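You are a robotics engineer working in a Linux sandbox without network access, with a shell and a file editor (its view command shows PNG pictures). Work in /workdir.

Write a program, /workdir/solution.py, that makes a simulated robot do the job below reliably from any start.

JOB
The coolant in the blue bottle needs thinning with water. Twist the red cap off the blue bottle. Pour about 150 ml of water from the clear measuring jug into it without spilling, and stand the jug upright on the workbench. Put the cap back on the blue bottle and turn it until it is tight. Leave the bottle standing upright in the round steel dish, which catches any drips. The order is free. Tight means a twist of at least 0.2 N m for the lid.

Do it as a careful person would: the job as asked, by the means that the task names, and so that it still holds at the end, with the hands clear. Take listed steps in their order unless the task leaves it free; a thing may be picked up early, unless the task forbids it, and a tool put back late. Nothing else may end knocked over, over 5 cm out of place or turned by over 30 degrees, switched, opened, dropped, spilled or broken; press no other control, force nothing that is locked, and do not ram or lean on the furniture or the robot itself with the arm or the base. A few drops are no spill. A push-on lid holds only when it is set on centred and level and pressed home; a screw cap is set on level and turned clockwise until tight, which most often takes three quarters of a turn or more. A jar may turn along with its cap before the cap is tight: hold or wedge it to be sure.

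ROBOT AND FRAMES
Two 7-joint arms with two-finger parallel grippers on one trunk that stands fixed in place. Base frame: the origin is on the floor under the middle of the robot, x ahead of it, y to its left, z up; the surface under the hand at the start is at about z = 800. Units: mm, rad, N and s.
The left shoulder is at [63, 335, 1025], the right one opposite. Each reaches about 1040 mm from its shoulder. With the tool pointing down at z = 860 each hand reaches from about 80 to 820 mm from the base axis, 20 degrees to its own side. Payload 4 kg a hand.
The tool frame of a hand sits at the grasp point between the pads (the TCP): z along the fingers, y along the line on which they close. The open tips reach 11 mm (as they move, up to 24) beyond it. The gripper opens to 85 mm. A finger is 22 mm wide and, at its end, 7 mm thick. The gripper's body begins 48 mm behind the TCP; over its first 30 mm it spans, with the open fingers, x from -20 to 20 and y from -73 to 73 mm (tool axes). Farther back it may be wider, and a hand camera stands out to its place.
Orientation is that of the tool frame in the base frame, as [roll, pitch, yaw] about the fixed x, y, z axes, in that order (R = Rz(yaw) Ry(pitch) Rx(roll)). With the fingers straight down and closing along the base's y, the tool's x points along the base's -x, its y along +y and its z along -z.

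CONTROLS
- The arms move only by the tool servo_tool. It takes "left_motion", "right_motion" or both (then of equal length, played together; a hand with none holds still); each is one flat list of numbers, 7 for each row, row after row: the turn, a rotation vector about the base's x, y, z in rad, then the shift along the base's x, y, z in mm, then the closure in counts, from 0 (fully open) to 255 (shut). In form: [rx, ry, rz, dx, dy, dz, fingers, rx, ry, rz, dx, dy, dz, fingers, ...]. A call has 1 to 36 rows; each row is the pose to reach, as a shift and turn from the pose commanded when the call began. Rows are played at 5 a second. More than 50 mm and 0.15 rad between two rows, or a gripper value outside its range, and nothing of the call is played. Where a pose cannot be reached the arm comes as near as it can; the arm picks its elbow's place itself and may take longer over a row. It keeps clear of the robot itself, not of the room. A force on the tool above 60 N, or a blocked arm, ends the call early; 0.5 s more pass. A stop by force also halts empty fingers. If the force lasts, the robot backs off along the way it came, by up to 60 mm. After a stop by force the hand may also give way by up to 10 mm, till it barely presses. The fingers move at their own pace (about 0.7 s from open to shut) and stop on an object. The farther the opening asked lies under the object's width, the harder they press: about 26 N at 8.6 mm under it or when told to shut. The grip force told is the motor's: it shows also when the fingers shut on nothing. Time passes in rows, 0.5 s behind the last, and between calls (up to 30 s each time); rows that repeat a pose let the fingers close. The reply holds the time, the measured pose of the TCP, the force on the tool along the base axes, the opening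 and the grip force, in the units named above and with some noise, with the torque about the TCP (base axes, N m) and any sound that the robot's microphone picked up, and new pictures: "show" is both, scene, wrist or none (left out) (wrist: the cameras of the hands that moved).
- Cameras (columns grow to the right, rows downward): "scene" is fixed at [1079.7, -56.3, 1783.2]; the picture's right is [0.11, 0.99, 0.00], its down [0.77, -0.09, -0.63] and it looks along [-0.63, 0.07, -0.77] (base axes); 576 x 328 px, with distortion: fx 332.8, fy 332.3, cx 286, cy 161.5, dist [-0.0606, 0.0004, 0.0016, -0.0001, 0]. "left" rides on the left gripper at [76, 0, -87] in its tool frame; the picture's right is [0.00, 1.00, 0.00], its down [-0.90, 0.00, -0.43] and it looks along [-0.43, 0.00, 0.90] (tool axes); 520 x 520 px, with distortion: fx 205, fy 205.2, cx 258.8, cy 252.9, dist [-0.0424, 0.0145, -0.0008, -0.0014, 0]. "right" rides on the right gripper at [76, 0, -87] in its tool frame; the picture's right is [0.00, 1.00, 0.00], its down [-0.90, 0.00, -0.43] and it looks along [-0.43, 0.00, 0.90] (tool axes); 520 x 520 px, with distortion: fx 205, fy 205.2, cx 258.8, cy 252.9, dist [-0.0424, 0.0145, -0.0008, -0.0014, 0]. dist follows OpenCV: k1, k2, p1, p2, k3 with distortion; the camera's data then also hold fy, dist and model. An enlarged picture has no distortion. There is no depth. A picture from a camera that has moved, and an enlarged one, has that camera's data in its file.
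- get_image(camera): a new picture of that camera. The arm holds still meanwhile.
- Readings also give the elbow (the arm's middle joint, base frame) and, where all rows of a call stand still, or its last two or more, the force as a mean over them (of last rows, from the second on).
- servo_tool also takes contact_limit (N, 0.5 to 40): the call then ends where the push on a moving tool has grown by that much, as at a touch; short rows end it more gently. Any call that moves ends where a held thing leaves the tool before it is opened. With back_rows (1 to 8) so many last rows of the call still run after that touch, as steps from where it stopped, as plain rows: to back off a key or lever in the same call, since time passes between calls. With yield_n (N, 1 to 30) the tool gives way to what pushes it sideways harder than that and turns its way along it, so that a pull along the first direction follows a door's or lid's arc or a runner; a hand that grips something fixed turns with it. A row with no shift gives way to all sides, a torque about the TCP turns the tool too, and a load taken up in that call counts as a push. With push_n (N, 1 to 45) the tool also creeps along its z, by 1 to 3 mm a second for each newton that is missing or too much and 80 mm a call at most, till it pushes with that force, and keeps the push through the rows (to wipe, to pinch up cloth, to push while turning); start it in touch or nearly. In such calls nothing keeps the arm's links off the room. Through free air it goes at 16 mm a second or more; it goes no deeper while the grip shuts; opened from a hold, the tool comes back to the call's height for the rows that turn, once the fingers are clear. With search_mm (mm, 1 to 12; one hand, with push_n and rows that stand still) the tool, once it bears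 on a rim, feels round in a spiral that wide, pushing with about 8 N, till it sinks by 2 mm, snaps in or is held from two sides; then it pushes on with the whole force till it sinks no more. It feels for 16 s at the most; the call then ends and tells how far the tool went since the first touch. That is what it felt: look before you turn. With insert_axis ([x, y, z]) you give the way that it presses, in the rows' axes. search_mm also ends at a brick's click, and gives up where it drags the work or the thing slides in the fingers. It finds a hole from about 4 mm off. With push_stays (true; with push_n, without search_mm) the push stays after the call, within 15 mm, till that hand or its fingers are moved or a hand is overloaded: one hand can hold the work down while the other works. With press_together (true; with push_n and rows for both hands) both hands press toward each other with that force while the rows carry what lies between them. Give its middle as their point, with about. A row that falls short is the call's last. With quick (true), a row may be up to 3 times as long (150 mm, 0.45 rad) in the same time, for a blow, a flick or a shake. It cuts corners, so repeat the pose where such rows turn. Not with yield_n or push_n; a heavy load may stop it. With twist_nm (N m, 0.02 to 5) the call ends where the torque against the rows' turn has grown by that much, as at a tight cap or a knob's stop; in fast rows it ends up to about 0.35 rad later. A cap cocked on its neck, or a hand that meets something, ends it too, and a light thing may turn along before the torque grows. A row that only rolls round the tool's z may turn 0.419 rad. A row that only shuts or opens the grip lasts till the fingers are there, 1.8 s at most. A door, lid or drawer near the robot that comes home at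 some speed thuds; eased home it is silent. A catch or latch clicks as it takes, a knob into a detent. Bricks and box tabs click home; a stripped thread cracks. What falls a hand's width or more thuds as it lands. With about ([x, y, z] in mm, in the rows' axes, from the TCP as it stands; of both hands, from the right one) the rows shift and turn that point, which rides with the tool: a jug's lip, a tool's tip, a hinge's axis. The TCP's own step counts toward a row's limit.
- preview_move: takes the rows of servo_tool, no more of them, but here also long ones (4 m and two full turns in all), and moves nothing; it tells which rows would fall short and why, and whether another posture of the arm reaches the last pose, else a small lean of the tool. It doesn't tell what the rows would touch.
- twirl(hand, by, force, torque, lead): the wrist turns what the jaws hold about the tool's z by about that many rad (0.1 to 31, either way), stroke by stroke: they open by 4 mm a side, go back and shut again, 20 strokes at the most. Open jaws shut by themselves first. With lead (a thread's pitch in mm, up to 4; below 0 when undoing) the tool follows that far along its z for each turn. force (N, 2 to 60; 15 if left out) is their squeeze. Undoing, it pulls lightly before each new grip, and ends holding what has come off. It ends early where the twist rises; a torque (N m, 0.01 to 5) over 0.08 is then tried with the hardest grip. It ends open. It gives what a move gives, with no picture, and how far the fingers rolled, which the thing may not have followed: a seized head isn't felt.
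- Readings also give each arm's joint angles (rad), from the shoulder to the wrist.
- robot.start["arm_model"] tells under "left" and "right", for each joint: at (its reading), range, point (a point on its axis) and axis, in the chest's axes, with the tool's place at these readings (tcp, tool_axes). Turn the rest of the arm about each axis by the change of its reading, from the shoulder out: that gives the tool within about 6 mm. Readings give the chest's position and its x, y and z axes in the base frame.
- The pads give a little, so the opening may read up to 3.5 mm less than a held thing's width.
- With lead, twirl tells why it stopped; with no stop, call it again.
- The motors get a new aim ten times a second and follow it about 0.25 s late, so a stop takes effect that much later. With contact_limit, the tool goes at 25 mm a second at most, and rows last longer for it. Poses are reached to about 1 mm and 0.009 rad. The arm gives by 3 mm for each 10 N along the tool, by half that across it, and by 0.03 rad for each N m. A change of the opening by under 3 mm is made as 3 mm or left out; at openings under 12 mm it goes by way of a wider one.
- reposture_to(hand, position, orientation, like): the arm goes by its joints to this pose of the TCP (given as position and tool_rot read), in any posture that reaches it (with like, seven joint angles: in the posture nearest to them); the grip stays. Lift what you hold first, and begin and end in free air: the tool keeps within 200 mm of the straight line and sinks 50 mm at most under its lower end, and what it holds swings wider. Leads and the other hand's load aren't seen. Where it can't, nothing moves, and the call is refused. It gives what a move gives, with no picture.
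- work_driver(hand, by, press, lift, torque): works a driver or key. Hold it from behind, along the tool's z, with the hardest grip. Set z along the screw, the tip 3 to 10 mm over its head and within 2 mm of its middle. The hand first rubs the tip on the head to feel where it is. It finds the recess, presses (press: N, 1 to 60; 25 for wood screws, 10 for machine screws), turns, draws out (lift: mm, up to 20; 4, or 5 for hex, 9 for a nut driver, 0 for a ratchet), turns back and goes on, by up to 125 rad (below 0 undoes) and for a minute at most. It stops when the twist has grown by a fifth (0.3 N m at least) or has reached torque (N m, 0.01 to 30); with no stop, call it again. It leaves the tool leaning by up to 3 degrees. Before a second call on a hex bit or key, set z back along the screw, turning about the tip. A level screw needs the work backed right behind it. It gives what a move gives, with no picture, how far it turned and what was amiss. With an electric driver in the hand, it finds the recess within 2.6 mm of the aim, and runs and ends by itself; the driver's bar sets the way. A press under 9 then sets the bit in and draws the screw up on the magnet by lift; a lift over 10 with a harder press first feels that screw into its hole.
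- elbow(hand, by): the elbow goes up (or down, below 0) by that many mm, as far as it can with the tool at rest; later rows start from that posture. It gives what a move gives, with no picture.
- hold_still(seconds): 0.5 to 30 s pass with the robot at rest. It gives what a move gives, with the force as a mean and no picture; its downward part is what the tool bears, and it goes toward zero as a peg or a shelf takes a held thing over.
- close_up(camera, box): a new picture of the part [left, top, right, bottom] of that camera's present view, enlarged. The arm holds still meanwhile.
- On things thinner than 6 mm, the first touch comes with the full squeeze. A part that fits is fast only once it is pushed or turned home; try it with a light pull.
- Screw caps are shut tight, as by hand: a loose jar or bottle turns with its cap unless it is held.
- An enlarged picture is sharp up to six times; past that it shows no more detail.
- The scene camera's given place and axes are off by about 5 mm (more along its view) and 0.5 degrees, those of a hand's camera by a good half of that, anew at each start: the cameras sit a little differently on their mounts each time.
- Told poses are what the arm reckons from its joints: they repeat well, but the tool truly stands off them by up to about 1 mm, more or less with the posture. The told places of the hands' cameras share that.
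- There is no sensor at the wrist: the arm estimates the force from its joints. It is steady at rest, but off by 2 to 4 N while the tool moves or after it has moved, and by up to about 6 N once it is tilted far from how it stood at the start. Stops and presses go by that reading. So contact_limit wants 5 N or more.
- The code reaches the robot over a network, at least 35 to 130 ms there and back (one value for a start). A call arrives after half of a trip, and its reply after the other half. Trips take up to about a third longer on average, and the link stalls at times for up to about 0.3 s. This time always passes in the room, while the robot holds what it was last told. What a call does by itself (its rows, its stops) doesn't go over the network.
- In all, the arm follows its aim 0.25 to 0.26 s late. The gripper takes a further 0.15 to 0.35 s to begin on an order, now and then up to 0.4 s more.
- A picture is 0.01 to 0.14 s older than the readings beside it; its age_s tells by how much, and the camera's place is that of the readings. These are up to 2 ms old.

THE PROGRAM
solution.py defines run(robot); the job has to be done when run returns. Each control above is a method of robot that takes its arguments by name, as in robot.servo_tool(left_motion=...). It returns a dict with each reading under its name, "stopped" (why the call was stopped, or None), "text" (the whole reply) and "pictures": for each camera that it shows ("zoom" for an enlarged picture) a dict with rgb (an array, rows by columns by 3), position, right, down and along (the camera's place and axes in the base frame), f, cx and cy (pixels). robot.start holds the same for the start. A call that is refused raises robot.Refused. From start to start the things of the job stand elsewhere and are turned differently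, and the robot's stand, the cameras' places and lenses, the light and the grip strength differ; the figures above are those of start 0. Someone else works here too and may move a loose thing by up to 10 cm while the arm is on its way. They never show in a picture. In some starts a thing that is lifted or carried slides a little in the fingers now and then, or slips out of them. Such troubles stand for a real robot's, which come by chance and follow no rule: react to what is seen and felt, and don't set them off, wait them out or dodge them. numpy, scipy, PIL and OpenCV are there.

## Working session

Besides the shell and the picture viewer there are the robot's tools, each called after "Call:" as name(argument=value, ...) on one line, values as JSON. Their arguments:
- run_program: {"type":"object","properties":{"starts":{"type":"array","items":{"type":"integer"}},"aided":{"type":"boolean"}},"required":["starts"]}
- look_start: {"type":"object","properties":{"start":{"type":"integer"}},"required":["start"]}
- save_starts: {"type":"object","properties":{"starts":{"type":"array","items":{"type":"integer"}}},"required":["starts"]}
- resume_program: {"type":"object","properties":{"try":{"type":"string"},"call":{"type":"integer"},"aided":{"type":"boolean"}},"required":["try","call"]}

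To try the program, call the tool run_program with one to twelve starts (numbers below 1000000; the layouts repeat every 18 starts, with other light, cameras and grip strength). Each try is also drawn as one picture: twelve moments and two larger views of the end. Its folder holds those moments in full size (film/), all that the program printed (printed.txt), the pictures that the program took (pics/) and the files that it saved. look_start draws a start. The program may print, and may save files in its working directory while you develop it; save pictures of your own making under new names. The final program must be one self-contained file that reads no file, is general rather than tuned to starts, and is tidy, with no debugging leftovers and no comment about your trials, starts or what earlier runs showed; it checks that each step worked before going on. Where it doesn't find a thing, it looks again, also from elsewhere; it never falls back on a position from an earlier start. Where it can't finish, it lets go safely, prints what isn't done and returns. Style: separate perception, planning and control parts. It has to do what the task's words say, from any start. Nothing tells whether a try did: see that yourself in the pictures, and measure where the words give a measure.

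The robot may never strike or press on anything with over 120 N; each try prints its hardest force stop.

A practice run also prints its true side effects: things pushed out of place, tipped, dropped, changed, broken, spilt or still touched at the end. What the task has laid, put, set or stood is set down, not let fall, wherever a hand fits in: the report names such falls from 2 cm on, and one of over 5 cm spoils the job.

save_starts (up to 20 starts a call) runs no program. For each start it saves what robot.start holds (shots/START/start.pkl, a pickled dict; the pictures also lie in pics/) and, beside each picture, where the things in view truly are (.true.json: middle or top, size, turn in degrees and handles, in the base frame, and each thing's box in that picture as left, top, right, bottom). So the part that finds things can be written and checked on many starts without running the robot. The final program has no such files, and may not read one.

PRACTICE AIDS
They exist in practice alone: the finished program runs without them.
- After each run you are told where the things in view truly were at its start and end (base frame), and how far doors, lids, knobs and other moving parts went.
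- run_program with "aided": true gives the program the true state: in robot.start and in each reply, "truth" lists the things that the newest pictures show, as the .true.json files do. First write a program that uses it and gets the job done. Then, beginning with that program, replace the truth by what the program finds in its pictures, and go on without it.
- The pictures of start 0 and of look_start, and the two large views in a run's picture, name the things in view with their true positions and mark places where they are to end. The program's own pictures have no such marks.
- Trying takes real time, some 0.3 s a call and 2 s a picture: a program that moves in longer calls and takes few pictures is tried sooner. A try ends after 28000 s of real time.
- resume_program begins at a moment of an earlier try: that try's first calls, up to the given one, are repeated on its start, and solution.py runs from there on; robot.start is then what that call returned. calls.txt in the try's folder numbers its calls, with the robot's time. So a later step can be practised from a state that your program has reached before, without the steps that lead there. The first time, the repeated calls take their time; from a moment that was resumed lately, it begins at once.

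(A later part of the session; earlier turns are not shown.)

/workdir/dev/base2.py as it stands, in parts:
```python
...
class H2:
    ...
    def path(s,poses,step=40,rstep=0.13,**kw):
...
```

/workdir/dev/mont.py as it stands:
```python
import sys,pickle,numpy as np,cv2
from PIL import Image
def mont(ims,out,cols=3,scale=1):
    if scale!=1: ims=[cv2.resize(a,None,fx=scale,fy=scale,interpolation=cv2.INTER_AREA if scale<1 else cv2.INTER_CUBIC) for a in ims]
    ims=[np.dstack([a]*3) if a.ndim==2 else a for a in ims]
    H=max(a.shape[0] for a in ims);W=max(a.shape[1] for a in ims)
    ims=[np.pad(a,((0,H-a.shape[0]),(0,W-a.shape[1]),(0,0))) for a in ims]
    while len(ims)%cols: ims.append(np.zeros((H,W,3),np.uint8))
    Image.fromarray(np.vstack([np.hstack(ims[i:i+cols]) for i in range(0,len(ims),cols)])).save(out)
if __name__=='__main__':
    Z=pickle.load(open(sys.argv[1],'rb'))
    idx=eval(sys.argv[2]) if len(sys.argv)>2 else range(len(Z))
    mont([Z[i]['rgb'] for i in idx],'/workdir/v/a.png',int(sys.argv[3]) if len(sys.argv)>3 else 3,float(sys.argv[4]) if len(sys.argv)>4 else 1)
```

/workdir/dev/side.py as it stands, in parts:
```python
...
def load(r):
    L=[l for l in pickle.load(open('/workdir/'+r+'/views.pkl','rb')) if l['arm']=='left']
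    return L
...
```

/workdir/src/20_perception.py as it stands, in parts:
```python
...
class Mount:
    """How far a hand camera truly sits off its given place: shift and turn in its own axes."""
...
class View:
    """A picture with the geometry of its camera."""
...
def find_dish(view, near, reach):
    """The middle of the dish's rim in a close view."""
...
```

View /workdir/start0/pics/000_scene.png

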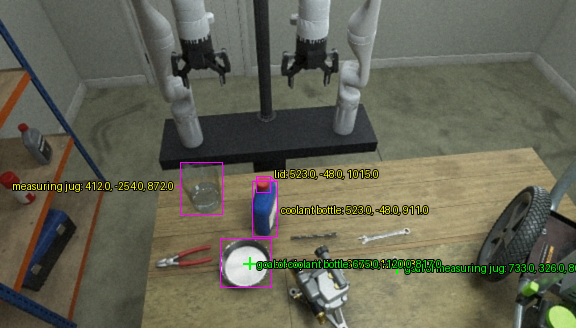

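View /workdir/runs/020_start24/film.png

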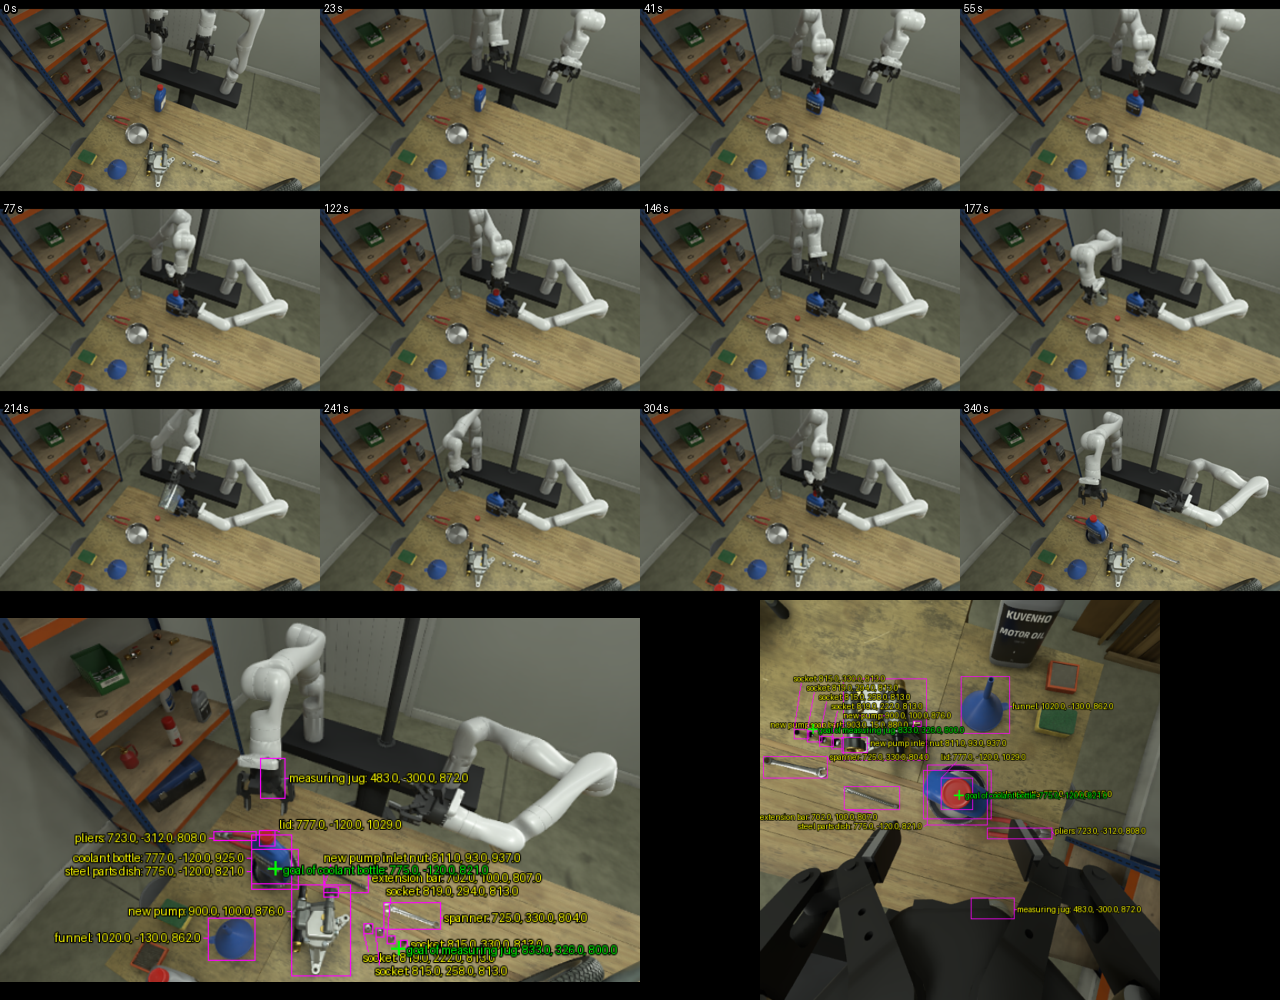

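```bash
cd /workdir && mkdir -p v && python3 - <<'E'
import sys; sys.path.insert(0,'dev')
from side import *
L=load('runs/020_start24')
print(len(L),[l['tag'] for l in L])
mont([L[i]['pic']['rgb'] for i in (0,1,2,5,6,7,8,11,12,13,14)],'v/a.png',4,0.6)
print(L[0]['pic']['position'],L[0]['pic']['along'])
E
```

```text
15 ['_exp<<module><_run_code<_run_module_as_main', '_exp<<module><_run_code<_run_module_as_main', '_exp<<module><_run_code<_run_module_as_main', '_exp<<module><_run_code<_run_module_as_main', '_exp<<module><_run_code<_run_module_as_main', '_exp<<module><_run_code<_run_module_as_main', '_exp<<module><_run_code<_run_module_as_main', '_exp<<module><_run_code<_run_module_as_main', '_exp<<module><_run_code<_run_module_as_main', '_exp<<module><_run_code<_run_module_as_main', '_exp<<module><_run_code<_run_module_as_main', '_exp<<module><_run_code<_run_module_as_main', 'recap<_exp<<module><_run_code', 'recap<_exp<<module><_run_code', 'recap<_exp<<module><_run_code']
[506.1 140.5 998.8] [-0.0881 -0.9    -0.427 ]
```

View /workdir/v/a.png

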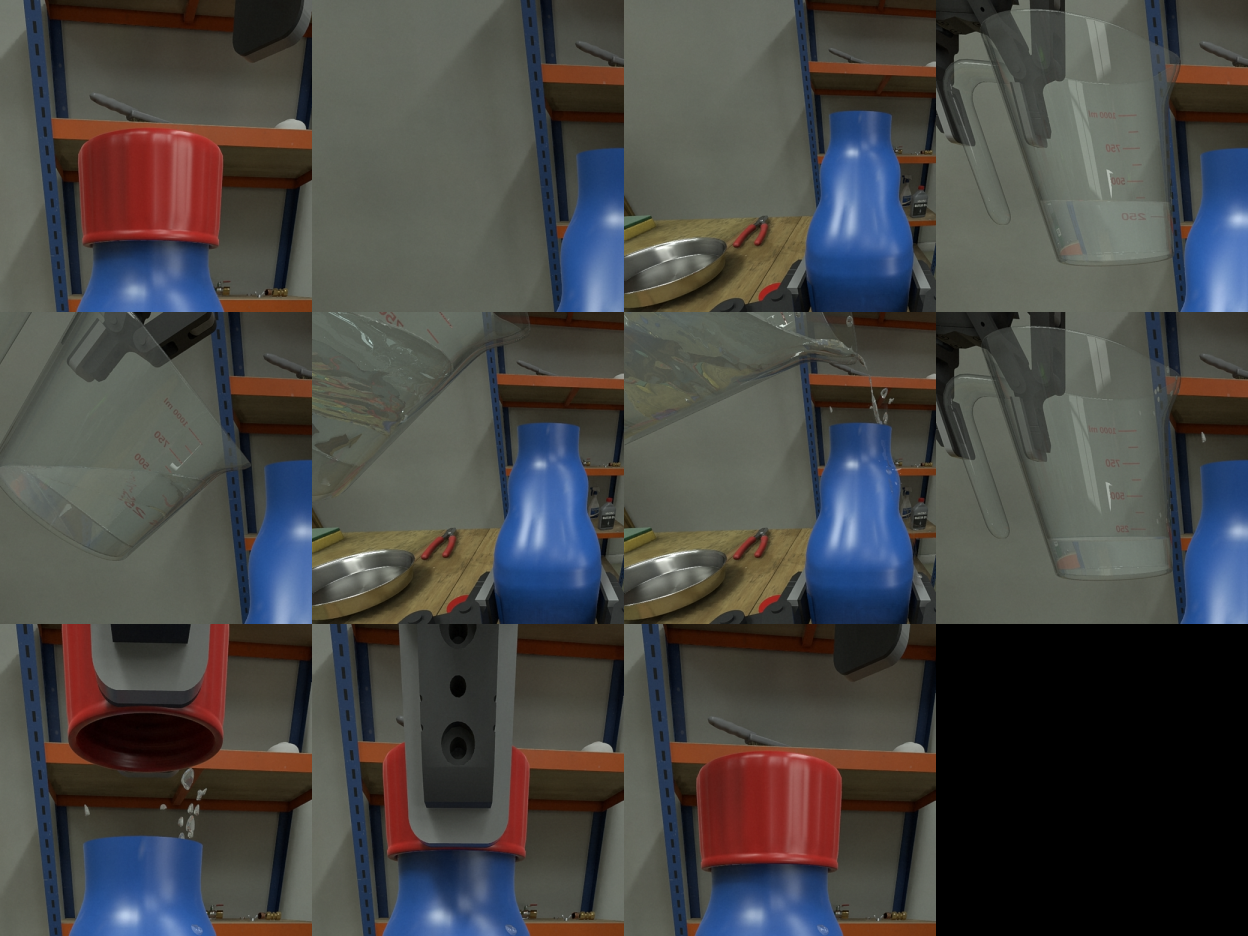

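```bash
cd /workdir && python3 - <<'E'
import sys; sys.path.insert(0,'dev')
from side import *
import glob
ims=[]
for r in sorted(glob.glob('runs/0*_start*/views.pkl')):
    L=[l for l in pickle.load(open(r,'rb')) if l['tag'].startswith('stand_in_dish') and l['kind']=='look_closely']
    if len(L)<3: continue
    out=[]
    for l in L:
        m=Mount(); m.error=l['mount']; v=View(l['pic'],m); D=np.array(l['truth']['steel parts dish']['centre'][:2])
        f=find_dish(v,D+[8,-5],50); out.append(None if f is None else (f-D).round(1))
    print(r,D,out, L[1]['readings']['right_tool_rot'])
    if '020' in r: ims+=[l['pic']['rgb'] for l in L]
mont(ims,'v/a.png',3,0.55)
E
```

```text
runs/014_start31/views.pkl [ 803. -174.] [array([ 1.7, -3. ]), None, array([ 2.3, -1.6])] [3.142, -0.522, 0.206]
runs/020_start22/views.pkl [ 807. -175.] [array([-0.7, -0.2]), None, array([-0.3, -0.5])] [3.141, -0.525, 0.202]
runs/020_start24/views.pkl [ 775. -120.] [array([-1.2,  0.2]), None, array([-0. , -0.1])] [-3.14, -0.438, 0.281]
runs/020_start26/views.pkl [ 709. -171.] [array([-0.5, -1.2]), array([-0.5, -1.1]), array([ 0.2, -1.7])] [3.14, -0.262, 0.237]
```

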